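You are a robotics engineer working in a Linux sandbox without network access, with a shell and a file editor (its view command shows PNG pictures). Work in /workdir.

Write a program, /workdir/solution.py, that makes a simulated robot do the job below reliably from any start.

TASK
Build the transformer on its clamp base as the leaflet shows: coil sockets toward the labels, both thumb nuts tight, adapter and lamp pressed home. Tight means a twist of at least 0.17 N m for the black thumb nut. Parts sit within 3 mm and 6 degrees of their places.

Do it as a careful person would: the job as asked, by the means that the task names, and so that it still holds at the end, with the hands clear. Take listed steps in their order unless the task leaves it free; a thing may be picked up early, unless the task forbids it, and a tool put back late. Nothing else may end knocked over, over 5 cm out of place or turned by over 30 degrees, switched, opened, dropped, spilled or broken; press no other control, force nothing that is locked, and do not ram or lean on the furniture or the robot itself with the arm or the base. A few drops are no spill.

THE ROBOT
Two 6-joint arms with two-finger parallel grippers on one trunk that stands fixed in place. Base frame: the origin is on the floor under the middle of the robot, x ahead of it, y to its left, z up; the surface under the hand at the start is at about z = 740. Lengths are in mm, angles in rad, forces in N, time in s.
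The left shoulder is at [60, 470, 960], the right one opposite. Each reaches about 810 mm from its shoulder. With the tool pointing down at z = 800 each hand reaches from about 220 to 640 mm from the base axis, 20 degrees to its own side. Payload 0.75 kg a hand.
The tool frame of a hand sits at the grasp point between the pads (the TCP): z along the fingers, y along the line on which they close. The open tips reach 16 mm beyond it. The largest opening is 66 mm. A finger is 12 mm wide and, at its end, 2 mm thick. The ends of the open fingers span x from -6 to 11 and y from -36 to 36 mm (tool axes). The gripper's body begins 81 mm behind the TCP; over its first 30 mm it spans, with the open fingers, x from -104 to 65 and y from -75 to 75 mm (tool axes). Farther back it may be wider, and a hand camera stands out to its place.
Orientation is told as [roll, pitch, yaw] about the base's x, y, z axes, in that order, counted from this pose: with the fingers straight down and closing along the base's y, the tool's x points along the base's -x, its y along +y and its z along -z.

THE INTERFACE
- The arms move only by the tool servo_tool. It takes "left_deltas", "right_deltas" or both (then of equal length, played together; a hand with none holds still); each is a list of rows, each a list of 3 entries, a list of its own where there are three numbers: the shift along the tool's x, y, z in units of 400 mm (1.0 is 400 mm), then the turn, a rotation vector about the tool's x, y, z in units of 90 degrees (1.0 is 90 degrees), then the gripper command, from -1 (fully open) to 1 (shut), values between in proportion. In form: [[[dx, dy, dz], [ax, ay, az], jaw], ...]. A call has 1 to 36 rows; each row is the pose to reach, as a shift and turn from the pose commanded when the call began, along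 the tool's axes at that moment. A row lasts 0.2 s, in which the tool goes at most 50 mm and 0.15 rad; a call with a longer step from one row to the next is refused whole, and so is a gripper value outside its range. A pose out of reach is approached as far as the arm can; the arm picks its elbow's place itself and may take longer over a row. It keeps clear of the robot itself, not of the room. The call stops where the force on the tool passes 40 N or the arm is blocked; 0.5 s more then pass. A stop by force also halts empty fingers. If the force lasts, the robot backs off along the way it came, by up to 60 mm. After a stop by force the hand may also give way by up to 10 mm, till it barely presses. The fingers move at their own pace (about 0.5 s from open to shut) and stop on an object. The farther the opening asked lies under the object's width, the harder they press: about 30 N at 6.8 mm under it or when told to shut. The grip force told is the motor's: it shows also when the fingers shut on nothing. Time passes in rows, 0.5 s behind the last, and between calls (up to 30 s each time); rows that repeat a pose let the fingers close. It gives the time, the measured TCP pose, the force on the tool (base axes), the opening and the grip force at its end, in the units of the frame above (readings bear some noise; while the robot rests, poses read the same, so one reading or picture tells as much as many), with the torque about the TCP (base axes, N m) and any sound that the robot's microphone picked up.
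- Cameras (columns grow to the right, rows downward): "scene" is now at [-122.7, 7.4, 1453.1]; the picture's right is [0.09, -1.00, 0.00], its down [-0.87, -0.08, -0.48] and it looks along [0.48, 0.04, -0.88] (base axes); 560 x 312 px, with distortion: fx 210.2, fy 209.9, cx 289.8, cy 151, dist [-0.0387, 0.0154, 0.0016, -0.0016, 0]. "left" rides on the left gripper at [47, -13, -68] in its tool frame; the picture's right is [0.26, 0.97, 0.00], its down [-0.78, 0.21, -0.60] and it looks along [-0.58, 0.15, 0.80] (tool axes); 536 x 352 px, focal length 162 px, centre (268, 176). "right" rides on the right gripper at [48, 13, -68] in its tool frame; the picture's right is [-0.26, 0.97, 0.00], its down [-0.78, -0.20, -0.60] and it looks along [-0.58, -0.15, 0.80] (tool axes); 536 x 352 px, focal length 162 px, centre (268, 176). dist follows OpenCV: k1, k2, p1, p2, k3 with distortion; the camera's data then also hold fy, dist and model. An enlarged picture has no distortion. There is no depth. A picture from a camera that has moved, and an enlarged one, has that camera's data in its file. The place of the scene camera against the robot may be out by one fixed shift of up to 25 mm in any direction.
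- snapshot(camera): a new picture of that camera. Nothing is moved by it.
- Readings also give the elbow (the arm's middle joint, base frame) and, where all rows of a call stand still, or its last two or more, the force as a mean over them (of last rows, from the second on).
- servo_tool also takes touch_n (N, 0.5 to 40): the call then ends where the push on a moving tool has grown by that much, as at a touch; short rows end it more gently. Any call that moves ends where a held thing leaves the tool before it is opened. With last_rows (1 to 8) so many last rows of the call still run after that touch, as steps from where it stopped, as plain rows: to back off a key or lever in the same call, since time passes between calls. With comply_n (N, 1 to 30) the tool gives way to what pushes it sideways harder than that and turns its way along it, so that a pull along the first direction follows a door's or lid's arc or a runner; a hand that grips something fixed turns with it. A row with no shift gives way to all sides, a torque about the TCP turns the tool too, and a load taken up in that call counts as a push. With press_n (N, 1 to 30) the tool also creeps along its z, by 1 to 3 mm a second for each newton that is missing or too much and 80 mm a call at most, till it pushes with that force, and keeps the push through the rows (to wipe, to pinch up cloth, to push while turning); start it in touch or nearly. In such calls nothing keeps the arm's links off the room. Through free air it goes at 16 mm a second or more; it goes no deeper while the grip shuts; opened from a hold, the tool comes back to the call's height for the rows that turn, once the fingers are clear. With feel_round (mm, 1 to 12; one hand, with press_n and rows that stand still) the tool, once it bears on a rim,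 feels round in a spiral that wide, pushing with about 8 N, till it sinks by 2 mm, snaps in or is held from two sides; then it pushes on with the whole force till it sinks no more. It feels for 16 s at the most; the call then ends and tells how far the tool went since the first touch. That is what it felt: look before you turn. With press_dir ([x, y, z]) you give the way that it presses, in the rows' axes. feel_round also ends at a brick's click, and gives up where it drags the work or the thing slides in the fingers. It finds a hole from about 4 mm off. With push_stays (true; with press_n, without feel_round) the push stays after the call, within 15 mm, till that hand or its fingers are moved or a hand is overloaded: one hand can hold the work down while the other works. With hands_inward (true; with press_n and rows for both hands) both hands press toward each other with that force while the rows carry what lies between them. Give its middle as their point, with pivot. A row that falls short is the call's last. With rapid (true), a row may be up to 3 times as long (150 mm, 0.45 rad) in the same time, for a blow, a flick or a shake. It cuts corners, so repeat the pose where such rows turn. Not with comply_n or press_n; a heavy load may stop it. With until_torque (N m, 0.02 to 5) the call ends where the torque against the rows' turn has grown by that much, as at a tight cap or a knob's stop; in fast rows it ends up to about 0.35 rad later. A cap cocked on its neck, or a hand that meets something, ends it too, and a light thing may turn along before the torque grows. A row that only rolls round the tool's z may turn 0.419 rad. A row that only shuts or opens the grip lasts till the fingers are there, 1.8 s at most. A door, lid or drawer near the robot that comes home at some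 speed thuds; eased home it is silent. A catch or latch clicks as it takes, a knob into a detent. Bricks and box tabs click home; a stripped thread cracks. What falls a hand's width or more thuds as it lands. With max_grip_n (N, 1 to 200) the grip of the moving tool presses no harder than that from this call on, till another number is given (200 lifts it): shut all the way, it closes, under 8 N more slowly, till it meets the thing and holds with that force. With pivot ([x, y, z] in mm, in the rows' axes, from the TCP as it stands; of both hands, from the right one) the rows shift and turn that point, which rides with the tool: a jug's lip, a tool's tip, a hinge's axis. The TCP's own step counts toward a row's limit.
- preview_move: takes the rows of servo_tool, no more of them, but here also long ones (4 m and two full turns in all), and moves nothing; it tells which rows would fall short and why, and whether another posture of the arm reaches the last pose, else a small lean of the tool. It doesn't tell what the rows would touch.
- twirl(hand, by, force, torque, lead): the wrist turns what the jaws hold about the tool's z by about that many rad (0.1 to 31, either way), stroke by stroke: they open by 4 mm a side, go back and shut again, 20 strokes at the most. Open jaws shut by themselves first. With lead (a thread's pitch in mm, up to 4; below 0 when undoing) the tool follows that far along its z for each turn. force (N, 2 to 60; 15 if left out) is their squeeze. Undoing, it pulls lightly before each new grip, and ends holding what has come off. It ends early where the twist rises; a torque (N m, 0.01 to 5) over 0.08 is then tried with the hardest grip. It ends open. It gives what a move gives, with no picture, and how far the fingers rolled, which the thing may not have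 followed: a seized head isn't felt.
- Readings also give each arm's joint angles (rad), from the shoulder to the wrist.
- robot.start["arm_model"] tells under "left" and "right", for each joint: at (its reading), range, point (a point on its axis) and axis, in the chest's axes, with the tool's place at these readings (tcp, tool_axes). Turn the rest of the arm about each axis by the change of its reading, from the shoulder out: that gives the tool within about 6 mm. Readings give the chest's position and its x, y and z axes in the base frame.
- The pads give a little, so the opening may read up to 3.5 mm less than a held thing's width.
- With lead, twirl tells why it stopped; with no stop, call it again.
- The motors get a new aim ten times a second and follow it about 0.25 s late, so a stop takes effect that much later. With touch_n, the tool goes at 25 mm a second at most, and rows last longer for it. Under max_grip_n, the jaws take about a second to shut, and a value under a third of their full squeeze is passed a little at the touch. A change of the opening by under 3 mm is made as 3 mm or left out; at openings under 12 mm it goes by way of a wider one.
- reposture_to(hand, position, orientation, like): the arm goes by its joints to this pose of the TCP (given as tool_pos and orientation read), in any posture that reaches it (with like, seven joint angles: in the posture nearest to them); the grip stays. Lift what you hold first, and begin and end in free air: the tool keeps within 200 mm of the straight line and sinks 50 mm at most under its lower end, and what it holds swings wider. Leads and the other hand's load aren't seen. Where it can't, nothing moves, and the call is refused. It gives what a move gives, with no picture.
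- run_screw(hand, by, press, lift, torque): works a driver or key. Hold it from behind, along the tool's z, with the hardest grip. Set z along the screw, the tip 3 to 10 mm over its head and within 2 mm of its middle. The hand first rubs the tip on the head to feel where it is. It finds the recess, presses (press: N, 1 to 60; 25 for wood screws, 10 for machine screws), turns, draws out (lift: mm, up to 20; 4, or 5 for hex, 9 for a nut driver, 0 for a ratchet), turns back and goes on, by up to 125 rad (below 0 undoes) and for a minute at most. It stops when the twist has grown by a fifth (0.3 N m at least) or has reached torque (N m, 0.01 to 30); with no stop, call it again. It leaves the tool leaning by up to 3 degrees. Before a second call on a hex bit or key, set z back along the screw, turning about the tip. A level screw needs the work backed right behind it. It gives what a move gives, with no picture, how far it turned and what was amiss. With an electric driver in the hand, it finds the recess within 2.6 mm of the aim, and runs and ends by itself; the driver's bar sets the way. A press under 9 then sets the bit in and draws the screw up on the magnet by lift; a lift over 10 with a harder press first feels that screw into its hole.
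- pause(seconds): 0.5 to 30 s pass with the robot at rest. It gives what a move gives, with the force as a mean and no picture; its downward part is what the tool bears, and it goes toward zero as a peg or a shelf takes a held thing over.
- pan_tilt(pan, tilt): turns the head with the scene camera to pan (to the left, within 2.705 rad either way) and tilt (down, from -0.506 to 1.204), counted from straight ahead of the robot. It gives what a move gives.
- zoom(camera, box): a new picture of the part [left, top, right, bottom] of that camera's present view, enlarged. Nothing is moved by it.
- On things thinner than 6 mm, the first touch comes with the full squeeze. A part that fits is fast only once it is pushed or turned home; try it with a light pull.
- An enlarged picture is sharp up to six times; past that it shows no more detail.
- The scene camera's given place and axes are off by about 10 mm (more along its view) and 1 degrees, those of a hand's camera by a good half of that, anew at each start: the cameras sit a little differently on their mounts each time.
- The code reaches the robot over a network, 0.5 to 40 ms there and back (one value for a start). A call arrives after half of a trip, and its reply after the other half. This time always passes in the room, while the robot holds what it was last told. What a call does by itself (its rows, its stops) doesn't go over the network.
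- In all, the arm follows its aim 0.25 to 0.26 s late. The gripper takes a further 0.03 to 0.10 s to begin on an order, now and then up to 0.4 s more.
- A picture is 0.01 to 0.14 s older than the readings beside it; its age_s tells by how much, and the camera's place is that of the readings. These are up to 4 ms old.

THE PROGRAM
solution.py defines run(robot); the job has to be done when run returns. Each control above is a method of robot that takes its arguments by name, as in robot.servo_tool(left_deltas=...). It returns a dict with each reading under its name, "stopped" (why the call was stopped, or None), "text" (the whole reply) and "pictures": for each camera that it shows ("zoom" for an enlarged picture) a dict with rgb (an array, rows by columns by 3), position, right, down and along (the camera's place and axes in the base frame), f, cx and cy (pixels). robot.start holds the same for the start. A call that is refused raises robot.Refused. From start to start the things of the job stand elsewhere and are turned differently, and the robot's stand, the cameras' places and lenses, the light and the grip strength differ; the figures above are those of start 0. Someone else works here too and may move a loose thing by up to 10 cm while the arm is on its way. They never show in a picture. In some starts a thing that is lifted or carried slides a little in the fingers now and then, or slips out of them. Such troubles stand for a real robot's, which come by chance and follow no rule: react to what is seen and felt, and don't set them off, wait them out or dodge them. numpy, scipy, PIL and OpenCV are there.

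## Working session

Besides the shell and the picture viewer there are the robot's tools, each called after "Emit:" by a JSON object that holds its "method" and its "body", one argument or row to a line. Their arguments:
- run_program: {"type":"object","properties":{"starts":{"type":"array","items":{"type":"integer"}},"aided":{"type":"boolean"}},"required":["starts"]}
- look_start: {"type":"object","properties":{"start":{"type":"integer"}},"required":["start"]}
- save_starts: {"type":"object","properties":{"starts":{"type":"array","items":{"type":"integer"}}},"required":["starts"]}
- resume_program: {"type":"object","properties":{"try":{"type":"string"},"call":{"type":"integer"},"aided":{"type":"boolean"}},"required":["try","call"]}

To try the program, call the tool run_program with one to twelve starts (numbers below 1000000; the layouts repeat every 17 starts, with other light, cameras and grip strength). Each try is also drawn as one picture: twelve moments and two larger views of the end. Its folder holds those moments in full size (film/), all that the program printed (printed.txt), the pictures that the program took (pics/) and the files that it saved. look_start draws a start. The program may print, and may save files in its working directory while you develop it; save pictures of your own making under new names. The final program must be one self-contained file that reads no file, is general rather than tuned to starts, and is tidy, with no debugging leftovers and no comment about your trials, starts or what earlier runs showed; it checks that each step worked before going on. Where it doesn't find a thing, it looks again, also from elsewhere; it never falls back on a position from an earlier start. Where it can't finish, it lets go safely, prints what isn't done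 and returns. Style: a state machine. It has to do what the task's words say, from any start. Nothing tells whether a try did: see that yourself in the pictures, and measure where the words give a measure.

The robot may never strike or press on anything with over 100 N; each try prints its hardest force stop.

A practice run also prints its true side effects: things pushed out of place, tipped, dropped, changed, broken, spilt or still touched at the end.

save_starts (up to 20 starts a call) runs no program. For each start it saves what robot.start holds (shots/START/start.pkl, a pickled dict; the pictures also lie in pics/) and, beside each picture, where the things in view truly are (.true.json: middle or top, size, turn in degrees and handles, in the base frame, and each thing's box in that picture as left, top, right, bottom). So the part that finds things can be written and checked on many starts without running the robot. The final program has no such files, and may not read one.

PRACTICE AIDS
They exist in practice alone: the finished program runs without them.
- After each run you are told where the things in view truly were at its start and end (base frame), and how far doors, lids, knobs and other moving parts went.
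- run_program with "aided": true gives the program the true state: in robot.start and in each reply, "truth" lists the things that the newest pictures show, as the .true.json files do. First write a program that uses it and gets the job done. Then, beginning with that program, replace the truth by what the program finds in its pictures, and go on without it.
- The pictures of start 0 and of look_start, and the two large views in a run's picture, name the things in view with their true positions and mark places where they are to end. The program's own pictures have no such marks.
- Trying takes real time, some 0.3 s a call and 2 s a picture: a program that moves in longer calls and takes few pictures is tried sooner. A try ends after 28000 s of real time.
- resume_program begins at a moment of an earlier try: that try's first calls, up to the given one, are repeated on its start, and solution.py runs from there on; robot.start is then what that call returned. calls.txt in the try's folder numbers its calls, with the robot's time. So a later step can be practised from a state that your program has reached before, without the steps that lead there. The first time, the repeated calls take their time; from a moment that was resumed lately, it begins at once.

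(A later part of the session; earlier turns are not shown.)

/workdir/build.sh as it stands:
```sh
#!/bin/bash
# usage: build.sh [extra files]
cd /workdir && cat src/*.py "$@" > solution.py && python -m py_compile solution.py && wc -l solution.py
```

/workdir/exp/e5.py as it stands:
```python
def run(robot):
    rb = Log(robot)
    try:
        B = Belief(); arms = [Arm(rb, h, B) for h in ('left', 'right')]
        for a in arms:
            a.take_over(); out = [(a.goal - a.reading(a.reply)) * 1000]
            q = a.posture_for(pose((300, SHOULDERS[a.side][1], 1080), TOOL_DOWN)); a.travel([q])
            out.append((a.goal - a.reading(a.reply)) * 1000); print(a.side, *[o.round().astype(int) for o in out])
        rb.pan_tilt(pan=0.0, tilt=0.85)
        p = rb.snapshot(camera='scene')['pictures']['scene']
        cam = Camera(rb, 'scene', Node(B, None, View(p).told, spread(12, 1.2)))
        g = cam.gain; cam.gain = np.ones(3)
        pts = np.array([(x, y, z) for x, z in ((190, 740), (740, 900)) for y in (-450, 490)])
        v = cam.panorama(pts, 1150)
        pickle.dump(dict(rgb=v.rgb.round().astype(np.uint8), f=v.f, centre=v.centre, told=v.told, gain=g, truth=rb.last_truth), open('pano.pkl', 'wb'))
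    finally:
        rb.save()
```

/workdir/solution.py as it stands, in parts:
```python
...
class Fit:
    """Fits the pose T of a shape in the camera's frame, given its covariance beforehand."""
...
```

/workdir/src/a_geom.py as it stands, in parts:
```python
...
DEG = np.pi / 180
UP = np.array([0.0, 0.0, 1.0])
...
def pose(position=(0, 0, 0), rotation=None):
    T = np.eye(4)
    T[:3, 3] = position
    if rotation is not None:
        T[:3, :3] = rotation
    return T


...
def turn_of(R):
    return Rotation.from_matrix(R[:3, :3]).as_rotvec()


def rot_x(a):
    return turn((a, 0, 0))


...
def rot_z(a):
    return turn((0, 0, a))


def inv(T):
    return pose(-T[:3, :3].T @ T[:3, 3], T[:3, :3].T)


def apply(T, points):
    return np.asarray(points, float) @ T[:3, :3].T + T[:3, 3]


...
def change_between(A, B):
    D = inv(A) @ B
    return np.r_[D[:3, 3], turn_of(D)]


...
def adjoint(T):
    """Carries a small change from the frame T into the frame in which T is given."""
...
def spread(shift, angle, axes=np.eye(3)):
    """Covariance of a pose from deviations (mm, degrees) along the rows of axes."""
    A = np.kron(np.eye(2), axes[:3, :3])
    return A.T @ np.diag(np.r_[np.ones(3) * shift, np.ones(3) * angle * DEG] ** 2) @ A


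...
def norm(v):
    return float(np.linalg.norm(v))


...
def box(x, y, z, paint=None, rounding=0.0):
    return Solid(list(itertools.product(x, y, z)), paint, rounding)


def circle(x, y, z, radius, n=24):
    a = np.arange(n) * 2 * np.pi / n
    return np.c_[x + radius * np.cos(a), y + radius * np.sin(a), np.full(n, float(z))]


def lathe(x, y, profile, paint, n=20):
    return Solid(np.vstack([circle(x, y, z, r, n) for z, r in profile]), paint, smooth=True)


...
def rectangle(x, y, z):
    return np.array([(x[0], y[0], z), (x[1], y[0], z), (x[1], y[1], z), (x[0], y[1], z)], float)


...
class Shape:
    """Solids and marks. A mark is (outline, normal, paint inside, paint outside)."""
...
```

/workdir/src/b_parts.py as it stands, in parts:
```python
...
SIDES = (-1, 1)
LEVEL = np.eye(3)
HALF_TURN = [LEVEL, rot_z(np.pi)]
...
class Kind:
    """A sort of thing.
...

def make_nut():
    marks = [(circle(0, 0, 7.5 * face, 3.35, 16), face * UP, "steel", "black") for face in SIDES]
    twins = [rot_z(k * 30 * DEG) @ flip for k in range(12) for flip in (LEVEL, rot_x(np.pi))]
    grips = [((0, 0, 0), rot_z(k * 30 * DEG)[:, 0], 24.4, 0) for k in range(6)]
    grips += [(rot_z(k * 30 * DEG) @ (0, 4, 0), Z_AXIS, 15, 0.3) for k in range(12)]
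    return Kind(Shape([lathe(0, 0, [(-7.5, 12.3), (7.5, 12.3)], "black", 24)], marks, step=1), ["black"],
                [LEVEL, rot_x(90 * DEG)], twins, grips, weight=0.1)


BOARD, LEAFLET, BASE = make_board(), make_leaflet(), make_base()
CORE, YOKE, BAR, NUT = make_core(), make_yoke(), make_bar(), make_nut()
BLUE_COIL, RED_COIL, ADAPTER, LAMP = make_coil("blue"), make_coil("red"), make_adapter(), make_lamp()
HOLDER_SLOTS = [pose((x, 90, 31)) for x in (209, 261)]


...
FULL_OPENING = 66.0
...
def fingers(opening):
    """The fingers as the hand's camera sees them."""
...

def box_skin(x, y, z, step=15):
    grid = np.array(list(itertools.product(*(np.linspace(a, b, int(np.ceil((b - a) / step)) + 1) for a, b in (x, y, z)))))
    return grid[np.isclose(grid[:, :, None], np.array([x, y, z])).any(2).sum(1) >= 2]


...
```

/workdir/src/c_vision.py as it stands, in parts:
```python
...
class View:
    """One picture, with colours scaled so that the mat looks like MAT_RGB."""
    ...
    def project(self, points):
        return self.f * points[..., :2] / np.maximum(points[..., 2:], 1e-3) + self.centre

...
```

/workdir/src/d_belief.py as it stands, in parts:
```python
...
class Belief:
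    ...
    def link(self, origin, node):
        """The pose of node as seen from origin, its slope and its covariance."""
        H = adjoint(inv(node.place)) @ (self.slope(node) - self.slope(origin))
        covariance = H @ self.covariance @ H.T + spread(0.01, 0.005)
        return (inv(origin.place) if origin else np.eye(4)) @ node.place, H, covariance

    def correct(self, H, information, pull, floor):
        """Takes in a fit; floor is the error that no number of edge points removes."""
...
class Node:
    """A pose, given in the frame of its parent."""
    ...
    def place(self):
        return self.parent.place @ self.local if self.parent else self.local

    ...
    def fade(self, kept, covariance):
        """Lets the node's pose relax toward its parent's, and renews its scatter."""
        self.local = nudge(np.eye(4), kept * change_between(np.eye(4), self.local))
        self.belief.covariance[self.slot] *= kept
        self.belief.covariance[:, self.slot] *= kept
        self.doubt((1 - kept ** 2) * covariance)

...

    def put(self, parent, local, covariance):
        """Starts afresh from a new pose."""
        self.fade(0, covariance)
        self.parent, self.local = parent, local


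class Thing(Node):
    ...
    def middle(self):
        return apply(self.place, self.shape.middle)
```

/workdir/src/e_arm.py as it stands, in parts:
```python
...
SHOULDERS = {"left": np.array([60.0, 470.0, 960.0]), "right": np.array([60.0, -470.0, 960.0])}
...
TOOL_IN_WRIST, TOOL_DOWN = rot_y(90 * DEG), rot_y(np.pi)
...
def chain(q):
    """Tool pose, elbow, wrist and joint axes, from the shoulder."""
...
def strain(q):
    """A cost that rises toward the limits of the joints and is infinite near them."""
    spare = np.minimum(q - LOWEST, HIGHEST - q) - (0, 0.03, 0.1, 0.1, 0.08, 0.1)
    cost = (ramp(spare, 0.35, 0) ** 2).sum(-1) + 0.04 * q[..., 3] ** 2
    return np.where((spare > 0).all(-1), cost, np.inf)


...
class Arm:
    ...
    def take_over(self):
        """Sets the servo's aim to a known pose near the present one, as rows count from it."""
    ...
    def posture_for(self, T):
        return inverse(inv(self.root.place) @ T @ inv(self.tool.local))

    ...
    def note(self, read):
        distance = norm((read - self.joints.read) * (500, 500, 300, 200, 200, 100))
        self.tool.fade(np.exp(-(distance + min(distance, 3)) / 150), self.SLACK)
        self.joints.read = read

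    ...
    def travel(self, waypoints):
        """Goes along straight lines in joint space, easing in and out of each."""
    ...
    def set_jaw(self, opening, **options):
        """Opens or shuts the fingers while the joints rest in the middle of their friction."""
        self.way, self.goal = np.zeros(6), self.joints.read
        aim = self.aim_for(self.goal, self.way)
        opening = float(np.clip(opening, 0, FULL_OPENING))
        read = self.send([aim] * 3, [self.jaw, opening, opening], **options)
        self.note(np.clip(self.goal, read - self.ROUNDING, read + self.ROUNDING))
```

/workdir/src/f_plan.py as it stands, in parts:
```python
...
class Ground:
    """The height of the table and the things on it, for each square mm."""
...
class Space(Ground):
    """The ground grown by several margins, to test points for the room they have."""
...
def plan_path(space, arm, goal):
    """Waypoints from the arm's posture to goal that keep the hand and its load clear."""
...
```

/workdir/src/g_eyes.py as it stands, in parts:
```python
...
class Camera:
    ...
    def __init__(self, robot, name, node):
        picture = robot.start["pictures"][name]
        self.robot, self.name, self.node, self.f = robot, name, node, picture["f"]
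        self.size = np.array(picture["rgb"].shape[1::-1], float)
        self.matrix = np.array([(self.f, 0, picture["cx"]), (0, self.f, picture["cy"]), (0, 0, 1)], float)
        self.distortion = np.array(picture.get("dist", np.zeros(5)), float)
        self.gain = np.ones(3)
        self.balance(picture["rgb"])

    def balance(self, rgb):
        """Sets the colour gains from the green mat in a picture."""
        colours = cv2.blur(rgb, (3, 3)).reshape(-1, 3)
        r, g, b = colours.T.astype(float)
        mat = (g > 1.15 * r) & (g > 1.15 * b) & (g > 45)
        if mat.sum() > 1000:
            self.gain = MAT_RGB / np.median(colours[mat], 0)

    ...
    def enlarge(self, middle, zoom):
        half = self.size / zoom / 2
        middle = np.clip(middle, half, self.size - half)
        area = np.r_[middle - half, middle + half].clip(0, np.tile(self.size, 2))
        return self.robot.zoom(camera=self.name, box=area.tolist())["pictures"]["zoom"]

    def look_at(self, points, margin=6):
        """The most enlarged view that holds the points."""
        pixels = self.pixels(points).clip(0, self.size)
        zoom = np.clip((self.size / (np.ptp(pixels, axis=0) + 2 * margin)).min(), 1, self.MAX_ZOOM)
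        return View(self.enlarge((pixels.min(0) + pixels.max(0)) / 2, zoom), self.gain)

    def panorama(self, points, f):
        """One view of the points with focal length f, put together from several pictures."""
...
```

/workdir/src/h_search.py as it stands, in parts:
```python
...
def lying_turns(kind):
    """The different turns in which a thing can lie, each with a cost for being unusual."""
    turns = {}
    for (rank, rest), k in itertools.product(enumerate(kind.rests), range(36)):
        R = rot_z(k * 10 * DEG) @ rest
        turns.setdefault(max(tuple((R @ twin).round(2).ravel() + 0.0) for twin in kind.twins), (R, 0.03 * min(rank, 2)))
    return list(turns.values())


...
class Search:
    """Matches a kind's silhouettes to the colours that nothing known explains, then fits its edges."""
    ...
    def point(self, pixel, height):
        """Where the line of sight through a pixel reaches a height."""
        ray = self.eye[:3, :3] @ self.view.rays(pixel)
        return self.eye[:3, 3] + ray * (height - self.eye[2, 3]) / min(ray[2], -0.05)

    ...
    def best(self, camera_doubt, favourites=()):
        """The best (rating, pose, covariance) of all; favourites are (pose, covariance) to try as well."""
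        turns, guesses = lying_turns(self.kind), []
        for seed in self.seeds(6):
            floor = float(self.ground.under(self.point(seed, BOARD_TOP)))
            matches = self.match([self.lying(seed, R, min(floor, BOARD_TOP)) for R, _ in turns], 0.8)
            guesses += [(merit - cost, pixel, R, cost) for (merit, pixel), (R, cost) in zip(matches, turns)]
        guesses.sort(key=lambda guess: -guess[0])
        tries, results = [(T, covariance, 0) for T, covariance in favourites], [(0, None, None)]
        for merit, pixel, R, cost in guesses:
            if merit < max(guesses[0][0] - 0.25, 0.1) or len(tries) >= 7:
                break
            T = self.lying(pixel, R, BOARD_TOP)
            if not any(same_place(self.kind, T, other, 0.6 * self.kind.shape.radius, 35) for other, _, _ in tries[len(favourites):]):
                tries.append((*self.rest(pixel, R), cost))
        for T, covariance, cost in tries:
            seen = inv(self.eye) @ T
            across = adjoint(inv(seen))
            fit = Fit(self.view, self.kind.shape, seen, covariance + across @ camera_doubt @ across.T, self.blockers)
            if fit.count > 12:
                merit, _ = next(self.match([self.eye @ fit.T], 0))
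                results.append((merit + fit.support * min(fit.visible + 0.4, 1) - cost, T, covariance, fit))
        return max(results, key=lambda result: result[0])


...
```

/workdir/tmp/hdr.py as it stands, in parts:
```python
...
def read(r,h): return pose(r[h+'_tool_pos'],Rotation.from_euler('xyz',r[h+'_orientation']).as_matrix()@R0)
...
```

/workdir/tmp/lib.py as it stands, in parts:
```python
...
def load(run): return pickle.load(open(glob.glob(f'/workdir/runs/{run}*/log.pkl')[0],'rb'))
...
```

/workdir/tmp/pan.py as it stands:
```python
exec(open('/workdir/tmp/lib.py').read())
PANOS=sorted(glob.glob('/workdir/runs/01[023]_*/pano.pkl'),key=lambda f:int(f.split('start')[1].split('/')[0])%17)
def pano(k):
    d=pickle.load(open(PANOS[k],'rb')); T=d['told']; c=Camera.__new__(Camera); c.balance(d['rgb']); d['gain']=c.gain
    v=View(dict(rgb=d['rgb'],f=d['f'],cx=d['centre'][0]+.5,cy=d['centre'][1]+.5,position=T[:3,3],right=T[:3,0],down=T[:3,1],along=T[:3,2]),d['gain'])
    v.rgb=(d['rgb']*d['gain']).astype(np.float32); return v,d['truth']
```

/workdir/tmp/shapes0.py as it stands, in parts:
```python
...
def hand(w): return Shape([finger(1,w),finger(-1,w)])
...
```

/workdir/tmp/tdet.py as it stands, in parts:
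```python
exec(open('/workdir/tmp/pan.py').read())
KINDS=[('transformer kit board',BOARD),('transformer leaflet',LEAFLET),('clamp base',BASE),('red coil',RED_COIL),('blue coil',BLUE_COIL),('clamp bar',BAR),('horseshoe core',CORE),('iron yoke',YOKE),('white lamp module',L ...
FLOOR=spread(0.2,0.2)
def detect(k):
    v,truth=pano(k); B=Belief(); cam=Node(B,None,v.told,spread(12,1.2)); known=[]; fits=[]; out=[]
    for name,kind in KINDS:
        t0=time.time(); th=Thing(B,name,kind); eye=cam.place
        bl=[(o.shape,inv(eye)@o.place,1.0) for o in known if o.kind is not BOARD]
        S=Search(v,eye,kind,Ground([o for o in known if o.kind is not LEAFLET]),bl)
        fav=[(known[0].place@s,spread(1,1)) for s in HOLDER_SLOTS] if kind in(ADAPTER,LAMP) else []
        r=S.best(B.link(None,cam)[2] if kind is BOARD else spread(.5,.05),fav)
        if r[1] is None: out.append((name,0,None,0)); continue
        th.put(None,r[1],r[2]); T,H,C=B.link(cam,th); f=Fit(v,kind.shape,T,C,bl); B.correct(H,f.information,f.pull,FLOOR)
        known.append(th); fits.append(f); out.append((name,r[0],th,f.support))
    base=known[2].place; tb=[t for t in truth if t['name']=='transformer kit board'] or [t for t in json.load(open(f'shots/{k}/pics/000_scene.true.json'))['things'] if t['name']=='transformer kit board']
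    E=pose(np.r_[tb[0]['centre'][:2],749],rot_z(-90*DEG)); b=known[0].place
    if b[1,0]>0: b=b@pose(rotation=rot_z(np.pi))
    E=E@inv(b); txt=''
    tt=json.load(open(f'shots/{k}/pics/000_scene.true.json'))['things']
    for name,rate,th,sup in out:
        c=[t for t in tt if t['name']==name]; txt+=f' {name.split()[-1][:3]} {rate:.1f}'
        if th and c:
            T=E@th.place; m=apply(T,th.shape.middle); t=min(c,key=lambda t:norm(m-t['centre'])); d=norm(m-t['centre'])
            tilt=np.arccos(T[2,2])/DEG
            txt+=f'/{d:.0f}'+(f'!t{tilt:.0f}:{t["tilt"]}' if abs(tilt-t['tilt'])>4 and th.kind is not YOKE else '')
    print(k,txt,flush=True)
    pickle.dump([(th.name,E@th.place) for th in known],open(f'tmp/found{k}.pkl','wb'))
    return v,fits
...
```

View /workdir/tmp/a.png

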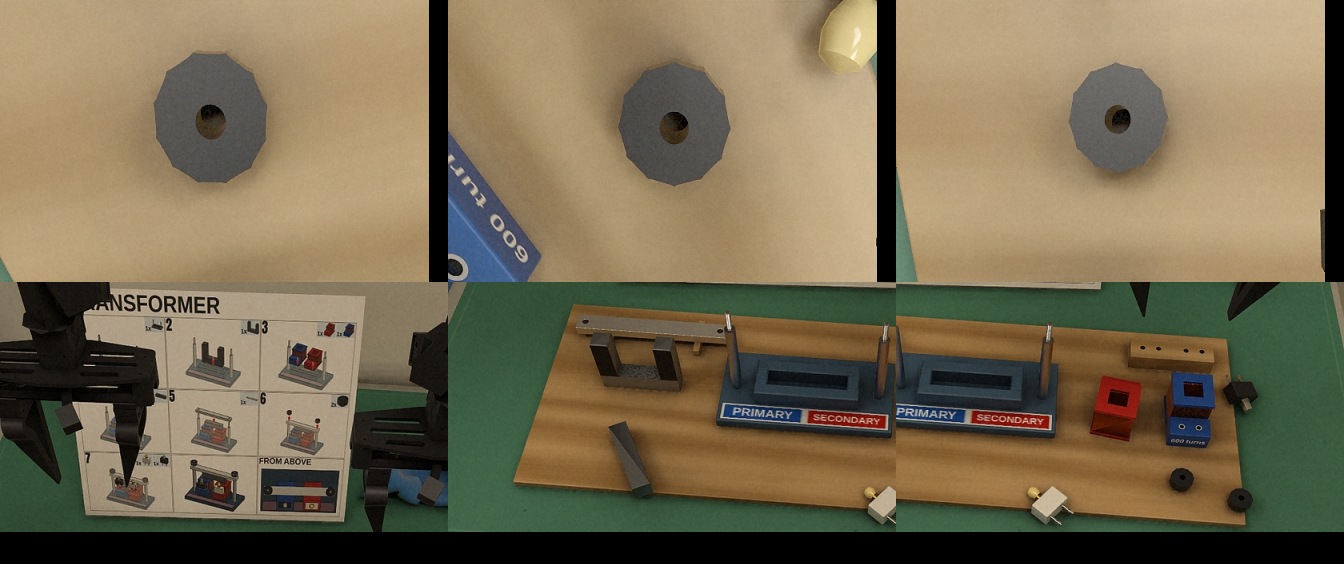

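```bash
cd /workdir && head -5 runs/019_start28/calls.txt; tail -3 runs/019_start28/calls.txt; ls runs/019_start28; python - <<'E'
import re
s=open('src/b_parts.py').read()
old=s[s.index("def make_nut():"):s.index("BOARD, LEAFLET, BASE =")]
new='''def make_nut():
    solids = [lathe(0, 0, [(-3.5, 12.3), (7.5, 12.3)], "black", 24), lathe(0, 0, [(-7.5, 7), (-3.5, 7)], "black", 12)]
    marks = [(circle(0, 0, 7.5 * face, 3.35, 16), face * UP, "steel", "black") for face in SIDES]
    twins = [rot_z(k * 30 * DEG) for k in range(12)]
    grips = [((0, 0, 2), twin[:, 0], 24.4, 0) for twin in twins[:6]]
    return Kind(Shape(solids, marks, step=1), ["black"], [LEVEL, rot_x(np.pi), rot_x(90 * DEG)], twins, grips, weight=0.1)


'''
s=s.replace(old,new).replace("HOLDER_SLOTS = [pose((x, 90, 31)) for x in (209, 261)]","HOLDER_SLOTS = [pose((x, 90, 31)) for x in (209, 261)]\nSTORAGE = {BAR: [pose((-195, 87, 15))], ADAPTER: HOLDER_SLOTS, LAMP: HOLDER_SLOTS}  # on the board")
open('src/b_parts.py','w').write(s)
s=open('src/h_search.py').read()
s=s.replace("(R, 0.03 * min(rank, 2))","(R, 0.06 * min(rank, 2))")
open('src/h_search.py','w').write(s)
s=open('tmp/tdet.py').read()
s=s.replace("fav=[(known[0].place@s,spread(1,1)) for s in HOLDER_SLOTS] if kind in(ADAPTER,LAMP) else []","fav=[(known[0].place@s,spread((2,2,.3),(.5,.5,2))) for s in STORAGE.get(kind,[])]")
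s=s.replace("        known.append(th);","        if kind is BASE and th.place[:3,1]@known[0].place[:3,1]<0: known[0].flip(rot_z(np.pi))\n        known.append(th);")
open('tmp/tdet.py','w').write(s)
s=open('src/d_belief.py').read()
s=s.replace('''    def put(self, parent''','''    def flip(self, R):
        """Turns the node's own axes by R."""
        A, P = adjoint(pose(rotation=R.T)), self.belief.covariance
        self.local = self.local @ pose(rotation=R)
        P[self.slot] = A @ P[self.slot]
        P[:, self.slot] = P[:, self.slot] @ A.T

    def put(self, parent''')
open('src/d_belief.py','w').write(s)
E
(python tmp/tdet.py 0 1 2 3 4 5 6 7 8 > tmp/d1.txt 2>&1 &) ; python tmp/tdet.py 9 10 11 12 13 14 15 16 > tmp/d2.txt 2>&1; sleep 25; cat tmp/d1.txt tmp/d2.txt
```

```text
1 0.8 s reposture_to
2 3.5 s servo_tool
3 4.6 s servo_tool
4 5.5 s servo_tool
5 6.5 s servo_tool
125 135.7 s servo_tool
126 138.2 s servo_tool
127 140.7 s servo_tool
calls.txt
film
film.png
log.pkl
pics
printed.txt
rec.pkl
solution.py
0  boa 1.3/0 lea 1.1/8 bas 1.5/1 coi 1.6/1 coi 1.4/2 bar 1.0/1 cor 1.3/1 yok 1.6/1 mod 1.3/1 ada 1.1/1 nut 1.3/1 nut 1.1/1
1  boa 1.3/0 lea 1.0 bas 1.4/1 coi 1.7/3 coi 1.3/1 bar 1.0/1 cor 1.5/1 yok 1.6/2 mod 1.2/2 ada 1.3/2 nut 1.1/1 nut 1.1/1
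2  boa 1.3/0 lea 1.0 bas 1.4/1 coi 1.5/1 coi 1.4/1 bar 1.0/0 cor 1.3/0 yok 1.6/0 mod 1.2/3 ada 0.9/1 nut 1.4/1 nut 1.1/1
3  boa 1.3/0 lea 1.1/7 bas 1.5/2 coi 1.5/1 coi 1.3/2 bar 1.1/0 cor 1.5/2 yok 1.6/0 mod 1.4/2 ada 1.2/1 nut 1.1/6!t90:0 nut 1.2/1
4  boa 1.4/0 lea 1.1 bas 1.5/1 coi 1.6/2 coi 1.3/2 bar 1.1/1 cor 1.5/2 yok 1.6/1 mod 1.4/1 ada 1.2/1 nut 1.2/1 nut 1.1/1
5  boa 1.3/0 lea 1.3/6 bas 1.5/1 coi 1.6/1 coi 1.3/1 bar 1.1/1 cor 1.4/1 yok 1.6/1 mod 0.8/11 ada 1.3/1 nut 1.2/1 nut 1.0/1
/workdir/tmp/tdet.py:25: RuntimeWarning: invalid value encountered in arccos
  tilt=np.arccos(T[2,2])/DEG
6  boa 1.3/0 lea 1.1 bas 1.4/2 coi 1.6/1 coi 1.3/1 bar 1.0/1 cor 1.3/1 yok 1.5/1 mod 1.3/1 ada 1.3/1 nut 1.2/0 nut 1.2/0
7  boa 1.4/0 lea 1.2 bas 1.5/1 coi 1.5/1 coi 1.4/0 bar 1.0/352!t90:0 cor 1.4/1 yok 1.5/1 mod 1.4/1 ada 1.1/1 nut 1.2/1!t4:0 nut 0.9/6!t90:0
8  boa 1.3/0 lea 1.1/9 bas 1.4/1 coi 1.5/2 coi 1.3/2 bar 0.9/1 cor 1.0/2 yok 1.6/1 mod 1.4/1 ada 1.1/3 nut 1.3/1 nut 1.2/1
18.6146559715271
/workdir/tmp/tdet.py:25: RuntimeWarning: invalid value encountered in arccos
  tilt=np.arccos(T[2,2])/DEG
9  boa 1.4/0 lea 1.1 bas 1.5/2 coi 1.3/10!t1:8 coi 1.3/2 bar 1.1/0 cor 1.3/1 yok 1.6/1 mod 1.4/1 ada 1.2/3 nut 1.1/1 nut 1.0/1
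10  boa 1.3/0 lea 1.0/8 bas 1.4/1 coi 1.6/2 coi 1.4/2 bar 1.0/1 cor 1.1/1 yok 1.5/1 mod 1.3/1 ada 0.8/13 nut 1.4/1 nut 1.1/1
11  boa 1.3/0 lea 1.1 bas 1.4/1 coi 1.5/0 coi 1.2/1 bar 1.0/1 cor 1.5/2 yok 1.6/1 mod 1.3/1!t85:90 ada 1.2/3 nut 1.2/0!t21:0 nut 1.0/1
12  boa 1.2/0 lea 1.2 bas 1.4/1 coi 1.6/1 coi 1.3/3 bar 0.9/1 cor 1.3/1 yok 1.7/1 mod 1.3/3 ada 1.2/3 nut 1.3/3 nut 1.1/2
13  boa 1.4/0 lea 1.0 bas 1.5/2 coi 1.6/2 coi 1.4/1 bar 1.1/0 cor 1.4/1 yok 1.7/1 mod 1.4/1 ada 1.2/2 nut 1.2/1 nut 1.2/2
14  boa 1.3/0 lea 1.1/7 bas 1.5/2 coi 1.5/4 coi 1.4/2 bar 1.0/1 cor 1.3/2 yok 1.5/2 mod 1.3/2 ada 1.3/1 nut 1.3/1 nut 1.1/1
15  boa 1.3/0 lea 1.1 bas 1.5/1 coi 1.6/1 coi 1.3/1 bar 1.0/0 cor 1.5/1 yok 1.6/1 mod 1.4/2 ada 1.2/2 nut 1.4/1 nut 1.3/0
16  boa 1.3/0 lea 1.1 bas 1.4/1 coi 1.4/4 coi 1.4/1 bar 0.8/1 cor 1.2/1 yok 1.4/1 mod 1.4/1 ada 1.4/1 nut 1.2/1 nut 1.1/1
20.08031725883484
```

```bash
cd /workdir && python - <<'E'
s=open('src/h_search.py').read()
s=s.replace("[(T, covariance, 0) for T, covariance in favourites]","[(T, covariance, -0.15) for T, covariance in favourites]")
open('src/h_search.py','w').write(s)
s=open('src/e_arm.py').read()
s=s.replace('''        self.tool.fade(np.exp(-(distance + min(distance, 3)) / 150), self.SLACK)
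''','''        self.tool.fade(np.exp(-distance / 100), self.SLACK)
        self.tool.doubt(spread(0.4, 0.1))
''')
open('src/e_arm.py','w').write(s)
s=open('src/b_parts.py').read()
s=s.replace('''def box_skin(''','''HAND_BODY = Shape([box((-17, 31), (-76, 76), (-101, -77)), box((-41, 35), (-35, 35), (-220, -101)),
                   box((-116, -41), (-21, 21), (-141, -99)), box((31, 64), (-26, 26), (-101, -66))])
LIMB = Shape([box((-35, 35), (-35, 35), (-30, 330))])


def box_skin(''')
open('src/b_parts.py','w').write(s)
E
cat > src/i_bench.py <<'E'


# ---------------------------------------------------------------------------
# The bench: arms, cameras and things as the robot believes them to be
# ---------------------------------------------------------------------------

class Bench:
    WORK_AREA = np.array([(x, y, z) for x, z in ((190, 740), (740, 900)) for y in (-450, 490)])
    FLOOR = spread(0.15, 0.15)

    def __init__(self, robot):
        self.robot, self.belief = robot, Belief()
        self.arms = [Arm(robot, side, self.belief) for side in SHOULDERS]
        self.eyes = {arm: Camera(robot, arm.side, arm.camera) for arm in self.arms}
        self.head = Camera(robot, "scene", Node(self.belief, None, np.eye(4), spread(1, 1)))
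        self.things = [Thing(self.belief, name, kind) for name, kind in (
            ("board", BOARD), ("leaflet", LEAFLET), ("base", BASE), ("red coil", RED_COIL), ("blue coil", BLUE_COIL),
            ("bar", BAR), ("core", CORE), ("yoke", YOKE), ("lamp", LAMP), ("adapter", ADAPTER),
            ("thumb nut", NUT), ("thumb nut", NUT))]
        self.board, self.leaflet, self.base = self.things[:3]

    def others(self, *skipped):
        """The known things that are not in a hand."""
        held = [arm.load for arm in self.arms]
        return [thing for thing in self.things if thing.known and thing not in skipped and thing not in held]

    # Moving

    def go(self, arm, T):
        """Takes the tool to T along a free path."""
        arm.travel(plan_path(Space(self.others()), arm, arm.posture_for(T)))

    def park(self, arm):
        T = pose((300, SHOULDERS[arm.side][1], 1080), TOOL_DOWN)
        if norm(arm.place[:3, 3] - T[:3, 3]) > 50:
            self.go(arm, T)

    def make_room_for(self, arm):
        for other in self.arms:
            if other is not arm:
                self.park(other)

    # Seeing

    def blockers(self, camera, skipped):
        """What may hide the node skipped from a camera."""
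        found = [(thing.shape, thing.place, 0.7) for thing in self.things
                 if thing.known and thing not in (skipped, self.board)]
        for arm in self.arms:
            own = camera is self.eyes[arm]
            if skipped is not arm.tool:
                found.append((fingers(round(arm.opening)), arm.place, 1.2 if own else 4))
            if not own:
                _, elbow, wrist, _ = chain(arm.posture)
                found.append((HAND_BODY, arm.place, 8))
                for a, b in ((np.zeros(3), elbow), (elbow, wrist)):
                    axes = Rotation.align_vectors([b - a], [UP])[0].as_matrix()
                    found.append((LIMB, arm.root.place @ pose(a, axes), 12))
        back = inv(camera.node.place)
        return [(shape, back @ T, margin) for shape, T, margin in found]

    def fit(self, camera, view, node, shape=None):
        """Corrects the belief if the view shows a thing about where it is expected; returns the fit or None."""
        T, H, covariance = self.belief.link(camera.node, node)
        covariance = covariance + self.FLOOR
        fit = Fit(view, shape or node.shape, T, covariance, self.blockers(camera, node))
        change = change_between(T, fit.T)
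        fit.surprise = change @ np.linalg.solve(covariance, change)
        if fit.count < 15 or fit.support < 0.3 or fit.surprise > 40:
            return None
        self.belief.correct(H, fit.information, fit.pull, self.FLOOR)
        return fit

    def measure(self, camera, things, points=None):
        """Fits the things in one picture that holds the points, or else all of the things."""
        if points is None:
            points = np.vstack([apply(thing.place, thing.shape.corners) for thing in things])
        view = camera.look_at(points)
        return [self.fit(camera, view, thing) for thing in things]

    def locate(self, camera, view, thing):
        """Searches a whole view for a thing; returns whether it is there."""
        eye = camera.node.place
        favourites = [(self.board.place @ T, spread((2, 2, 0.3), (0.5, 0.5, 2))) for T in STORAGE.get(thing.kind, ())]
        search = Search(view, eye, thing.kind, Ground(self.others(thing, self.leaflet)), self.blockers(camera, thing))
        doubt = self.belief.link(self.board if self.board.known else None, camera.node)[2]
        rating, T, covariance, _ = search.best(doubt, favourites)
        thing.known = rating > 0.65
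        if thing.known:
            thing.put(None, T, covariance)
            self.fit(camera, view, thing)
        return thing.known

    def aim_head(self, pan, tilt):
        self.robot.pan_tilt(pan=pan, tilt=tilt)
        told = View(self.robot.snapshot(camera="scene")["pictures"]["scene"]).told
        self.head.node.put(None, told, spread(12, 1.2))

    def survey(self):
        """Finds everything in the head camera's view."""
        view = self.head.panorama(self.WORK_AREA, 1150)
        for thing in self.things:
            self.locate(self.head, view, thing)
            if thing is self.base and thing.place[:3, 1] @ self.board.place[:3, 1] < 0:
                self.board.flip(HALF_TURN[1])

    def vantage(self, arm, point, distance, yaw):
        """The tool's pose, fingers down, from which its camera looks straight at a point."""
        R = rot_z(yaw) @ TOOL_DOWN
        return pose(point - R @ apply(arm.camera.local, distance * UP), R)

    def see_fingers(self, arm):
        camera, shape = self.eyes[arm], fingers(round(arm.opening, 1))
        return self.fit(camera, camera.look_at(apply(arm.place, shape.point), 12), arm.tool, shape)

    def calibrate(self, arm):
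        """Learns where the hand and its camera truly are from views of the fingers and the base."""
        self.make_room_for(arm)
        camera, outward = self.eyes[arm], np.sign(SHOULDERS[arm.side][1])
        for yaw, distance, opening in ((-35, 340, FULL_OPENING), (-90, 290, 36), (0, 280, 12)):
            T = self.vantage(arm, self.base.place[:3, 3] + (-20, 30 * outward, 40), distance, yaw * outward * DEG)
            if np.isfinite(strain(arm.posture_for(T))):
                self.go(arm, T)
                arm.set_jaw(opening)
                wide = camera.enlarge(camera.size / 2, 1)
                camera.balance(wide["rgb"])
                self.see_fingers(arm)
                self.fit(camera, View(wide, camera.gain), self.board)
                self.measure(camera, [self.base])
E
cat > dev/log.py <<'E'


# ---- dev only ----
import pickle, time, os, traceback, sys, glob
np.set_printoptions(precision=2, suppress=True, linewidth=200)
KIND_NAMES = {id(v): k for k, v in list(globals().items()) if isinstance(v, Kind)}
class Log:
    def __init__(s, robot):
        s.r = robot; s.start = robot.start; s.Refused = robot.Refused; s.log = [('start', {}, s.slim(robot.start), 0)]; s.tag = None
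        s.truth = {}; s.clock = 0; s.take(robot.start); s.offset = 0; s.out = open('trace.txt', 'w'); s.t0 = time.time()
    def take(s, r):
        s.clock = r.get('clock', s.clock)
        if r.get('truth'):
            s.last_truth = r['truth']
            for n in {t['name'] for t in r['truth']}: s.truth[n] = [t for t in r['truth'] if t['name'] == n]
    def slim(s, r):
        r = dict(r); r['pictures'] = {c: {k: v for k, v in p.items() if k != 'rgb'} for c, p in r.get('pictures', {}).items()}; return r
    def __getattr__(s, n):
        if n in ('last_truth',): raise AttributeError(n)
        def f(**k):
            t = time.time(); r = getattr(s.r, n)(**k); s.log.append((n, dict(k, tag=s.tag), s.slim(r), time.time() - t)); s.take(r); return r
        return f
    @property
    def calls(s): return len(s.log) - 1 + s.offset
    def save(s): pickle.dump(s.log, open('log.pkl', 'wb')); s.out.flush()
RB = None
def say(*a):
    print(f'[{RB.calls} {RB.clock:.0f}s]', *a, file=RB.out, flush=True)
def checkpoint(obj, name):
    class P(pickle.Pickler):
        def persistent_id(self, o):
            if o is RB: return 'robot'
            if isinstance(o, Kind): return 'g:' + KIND_NAMES[id(o)]
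            if isinstance(o, type) and globals().get(o.__name__) is o: return 'g:' + o.__name__
            if isinstance(o, (View, Space)): return 'none'
    P(open(f'ck_{RB.calls:04d}_{name}.pkl', 'wb'), 2).dump(obj)
def restore(path):
    class U(pickle.Unpickler):
        def persistent_load(self, i): return RB if i == 'robot' else None if i == 'none' else globals()[i[2:]]
    RB.offset = int(os.path.basename(path).split('_')[1]); return U(open(path, 'rb')).load()
def pq(T): return np.r_[T[:3, 3], turn_of(T) / DEG].round(1)
def dq(c): return np.r_[c[:3], c[3:] / DEG].round(1)
def overlay(view, fits, name):
    im = np.clip(view.rgb, 0, 255).astype(np.uint8)[..., ::-1]
    k = 1.5 if im.shape[1] < 700 else 1
    im = cv2.resize(cv2.LUT(im, (255 * (np.arange(256) / 255) ** .8).astype(np.uint8)), None, fx=k, fy=k, interpolation=cv2.INTER_CUBIC)
    for f in fits:
        if not hasattr(f, 'edge'): continue
        for p, w in zip(view.project(apply(f.T, f.edge.local)), f.weight):
            x, y = ((p + .5) * k - .5).round().astype(int)
            cv2.rectangle(im, (x, y), (x + 1, y + 1), (0, 255, 0) if w > .5 else (255, 0, 255), -1)
    cv2.putText(im, name, (4, 14), 0, 0.5, (0, 255, 255), 1)
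    os.makedirs('fits', exist_ok=True); cv2.imwrite(f'fits/{name}.jpg', im, [cv2.IMWRITE_JPEG_QUALITY, 88])
_Fit_init, _fit = Fit.__init__, Bench.fit
def _init(s, *a, **k):
    global LAST_FIT
    _Fit_init(s, *a, **k); LAST_FIT = s
def _traced(s, camera, view, node, shape=None):
    r = _fit(s, camera, view, node, shape); f = LAST_FIT
    if not hasattr(view, 'fits'): view.fits = []; view.name = f'{RB.calls:04d}_{camera.name}'
    view.fits.append(f); overlay(view, view.fits, view.name)
    c = change_between(f.expected, f.T); R = node.place[:3, :3]
    say(f'   fit {camera.name[0]} {getattr(node, "name", "fingers")}', 'ok' if r else 'NO', f'n{f.count:.0f} s{f.support:.2f} v{f.visible:.2f} m{f.surprise:.0f}', dq(np.r_[R @ c[:3], R @ c[3:]]))
    return r
Fit.__init__, Bench.fit = _init, _traced
def begin(robot):
    global RB
    RB = Log(robot); return RB
E
cat > exp/e10.py <<'E'
def run(robot):
    rb = begin(robot)
    try:
        b = Bench(rb)
        for a in b.arms:
            a.take_over(); b.park(a)
        b.aim_head(0.0, 0.85); b.survey()
        for t in b.things: say(t.name, t.known, pq(t.place))
        for a in b.arms[::-1]:
            b.calibrate(a); say(a.side, 'offs', a.joints.offsets / DEG, 'root', pq(a.root.place), 'mount', dq(change_between(a.CAMERAS[a.side], a.camera.local)))
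        for t in b.things: say(t.name, t.known, t.middle.round(1))
        checkpoint(b, 'cal')
    finally:
        rb.save()
E
./build.sh dev/log.py exp/e10.py
```

```text
1672 solution.py
```

Emit:
{"method": "run_program", "body": {
  "starts": [0]
}}

```text
start 0: the program ran to its end; ended at 59 s after 41 calls; force stops 0; side effects: none; picture: runs/020_start0/film.png
truly, at the start (base frame, mm): horseshoe core middle [450.0, 265.0, 784.0], turned -90.0 degrees; iron yoke middle [334.0, 255.0, 759.0], turned 29.0 degrees; clamp bar middle [522.0, 265.0, 764.0], turned -90.0 degrees; blue coil middle [432.0, -180.0, 771.0], turned -90.0 degrees; red coil middle [437.0, -98.0, 771.0], turned 81.0 degrees; black thumb nut middle [324.0, -232.0, 756.0], turned 83.0 degrees; black thumb nut middle [345.0, -170.0, 756.0], turned 90.0 degrees; coax adapter middle [478.0, -247.0, 755.0], turned -67.0 degrees; white lamp module middle [302.0, -26.0, 757.0], turned 141.0 degrees; clamp base middle [445.0, 70.0, 813.0], turned -90.0 degrees; transformer kit board middle [435.0, 70.0, 754.0], turned -90.0 degrees; transformer leaflet middle [729.0, 134.0, 873.0], turned -87.0 degrees
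truly, at the end (base frame, mm): horseshoe core middle [450.0, 265.0, 784.0], turned -90.0 degrees; iron yoke middle [334.0, 255.0, 759.0], turned 29.0 degrees; clamp bar middle [522.0, 265.0, 764.0], turned -90.0 degrees; blue coil middle [432.0, -180.0, 771.0], turned -90.0 degrees; red coil middle [437.0, -98.0, 771.0], turned 81.0 degrees; black thumb nut middle [324.0, -232.0, 756.0], turned 83.0 degrees; black thumb nut middle [345.0, -170.0, 756.0], turned 90.0 degrees; coax adapter middle [478.0, -247.0, 755.0], turned -67.0 degrees; white lamp module middle [302.0, -26.0, 757.0], turned 141.0 degrees; clamp base middle [445.0, 70.0, 813.0], turned -90.0 degrees; transformer kit board middle [435.0, 70.0, 754.0], turned -90.0 degrees; transformer leaflet middle [729.0, 134.0, 873.0], turned -87.0 degrees
```

```bash
cd /workdir && cat runs/020_start0/trace.txt; ls runs/020_start0 runs/020_start0/fits; wc -l runs/020_start0/calls.txt; rm -f tmp/a.png; python tools.py tmp/a.png 3 0.55 $(ls runs/020_start0/fits/*right.jpg)
```

```text
[15 9s]    fit s board ok n421 s0.75 v1.00 m4 [-21.7   1.   17.7   1.    0.5   0.9]
[15 9s]    fit s leaflet ok n111 s0.70 v1.00 m5 [-7.  14.1 -2.2 -1.4  0.5  2.9]
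[15 9s]    fit s base ok n819 s0.75 v1.00 m1 [-6.1 -4.   1.6  0.2 -0.1  0.4]
[15 9s]    fit s red coil ok n169 s0.73 v1.00 m0 [ 0.1  0.4 -0.3  0.1  0.1  1. ]
[15 9s]    fit s blue coil ok n261 s0.72 v1.00 m0 [ 0.6  0.3 -1.2  0.3 -0.8  0.4]
[15 9s]    fit s bar ok n328 s0.77 v0.90 m4 [-0.4  0.6  0.2  0.1 -1.2  0.1]
[15 9s]    fit s core ok n224 s0.80 v1.00 m0 [-1.5  0.1 -0.3  0.4 -1.2  0.4]
[15 9s]    fit s yoke ok n96 s0.79 v1.00 m0 [ 1.2  0.5 -0.5 -0.2 -0.7 -1.3]
[15 9s]    fit s lamp ok n117 s0.63 v1.00 m16 [ 0.3  0.2 -0.7 -7.6 13.9  0.3]
[15 9s]    fit s adapter ok n110 s0.70 v1.00 m13 [ 1.1  0.8 -0.7  8.1 -6.2 19.9]
[15 9s]    fit s thumb nut ok n67 s0.75 v1.00 m0 [-0.6  0.5 -0.2 -0.4 -0.   0.6]
[15 9s]    fit s thumb nut ok n60 s0.70 v1.00 m0 [-1.   0.5 -0.   0.   0.   1.3]
[15 9s] board True [438.2  75.  749.1   0.3   0.5 -89.7]
[15 9s] leaflet True [737.6 138.6 739.9  -0.9  -0.7 -87.9]
[15 9s] base True [448.   75.5 750.8   0.4   0.6 -89.6]
[15 9s] red coil True [429.1 -91.2 769.    0.7  -0.1  80.9]
[15 9s] blue coil True [ 450.1 -175.6  767.6    1.1    0.1  -89.7]
[15 9s] bar True [524.  270.9 766.    1.2  -0.2 -89.6]
[15 9s] core True [452.1 270.5 785.6  -0.1  -1.5  90.4]
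[15 9s] yoke True [335.8 260.  760.8   0.1  -0.5  28.7]
[15 9s] lamp True [304.4 -22.4 755.9  23.1 102.   99. ]
[15 9s] adapter True [ 482.6 -242.1  751.7   95.1  -45.5  -65.6]
[15 9s] thumb nut True [ 328.1 -227.8  754.1    0.2    0.1   10.6]
[15 9s] thumb nut True [ 348.8 -165.6  754.8    0.     0.     1.3]
[19 35s]    fit r fingers ok n148 s0.66 v1.00 m13 [-3.9 -1.5  3.4 -1.   1.2  0.8]
[19 35s]    fit r board ok n163 s0.77 v0.58 m3 [ 6.3 -9.   2.8 -0.2 -0.8 -2.6]
[20 35s]    fit r base ok n1032 s0.78 v1.00 m3 [ 0.3 -0.6 -1.6  0.2 -0.6  0.1]
[24 40s]    fit r fingers ok n148 s0.66 v1.00 m20 [ 0.  -0.2 -0.8  0.4  0.2  0.6]
[24 40s]    fit r board ok n102 s0.83 v0.60 m1 [-0.8  1.   1.3  0.4  0.2 -0.2]
[25 40s]    fit r base ok n707 s0.76 v0.95 m2 [-0.3 -0.6 -0.4  0.   0.2 -0.1]
[25 40s] right offs [-0.1   0.25 -0.49  0.67  0.02 -2.77] root [  62.2 -469.4  960.8   -0.     0.1   -0. ] mount [ 0.7  0.3  4.8 -1.  -0.4  1. ]
[30 48s]    fit l fingers ok n152 s0.66 v1.00 m12 [-3.   4.9 11.7  0.1  0.7 -0.9]
[30 48s]    fit l board ok n181 s0.80 v0.63 m1 [ 3.8  2.9 -2.7  1.  -0.9 -0.3]
[31 48s]    fit l base ok n1015 s0.76 v1.00 m9 [-0.3 -1.6 -0.8 -0.2 -0.  -0.2]
[35 53s]    fit l fingers ok n151 s0.66 v1.00 m11 [-0.3  0.2 -0.5 -0.1  0.  -0.4]
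[35 53s]    fit l board ok n98 s0.81 v0.61 m1 [-1.1 -1.   0.9 -0.3  0.2  0.1]
[36 53s]    fit l base ok n710 s0.74 v0.98 m3 [-0.4 -1.3 -0.6 -0.3  0.1 -0.1]
[40 59s]    fit l fingers ok n108 s0.63 v1.00 m19 [-0.2 -0.7 -0.4  0.2  0.2  0.4]
[40 59s]    fit l board ok n198 s0.74 v0.64 m2 [ 1.6  0.4  2.4  0.1 -0.3  0.1]
[41 59s]    fit l base ok n290 s0.84 v0.26 m0 [-0.  -0.3  0.2 -0.  -0.1  0. ]
[41 59s] left offs [ 0.51 -0.18 -0.16 -1.2  -0.18  0.18] root [ 59.2 473.  961.5   0.2  -0.    0.1] mount [-3.6 -3.5 11.6 -0.5  0.3 -0.5]
[41 59s] board True [438.4  74.7 754.7]
[41 59s] leaflet True [738.5 140.5 872.4]
[41 59s] base True [448.3  74.7 813.9]
[41 59s] red coil True [441.3 -93.4 768.9]
[41 59s] blue coil True [ 437.6 -175.9  767.5]
[41 59s] bar True [524.  270.5 766. ]
[41 59s] core True [451.9 270.2 785.4]
[41 59s] yoke True [335.5 259.5 760.6]
[41 59s] lamp True [304.7 -21.6 755.8]
[41 59s] adapter True [ 483.1 -242.4  751.9]
[41 59s] thumb nut True [ 327.9 -227.9  754. ]
[41 59s] thumb nut True [ 348.5 -165.7  754.8]
runs/020_start0:
calls.txt
ck_0041_cal.pkl
film
film.png
fits
log.pkl
pics
printed.txt
solution.py
trace.txt

runs/020_start0/fits:
0015_scene.jpg
0019_right.jpg
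0020_right.jpg
0024_right.jpg
0025_right.jpg
0030_left.jpg
0031_left.jpg
0035_left.jpg
0036_left.jpg
0040_left.jpg
0041_left.jpg
41 runs/020_start0/calls.txt
```

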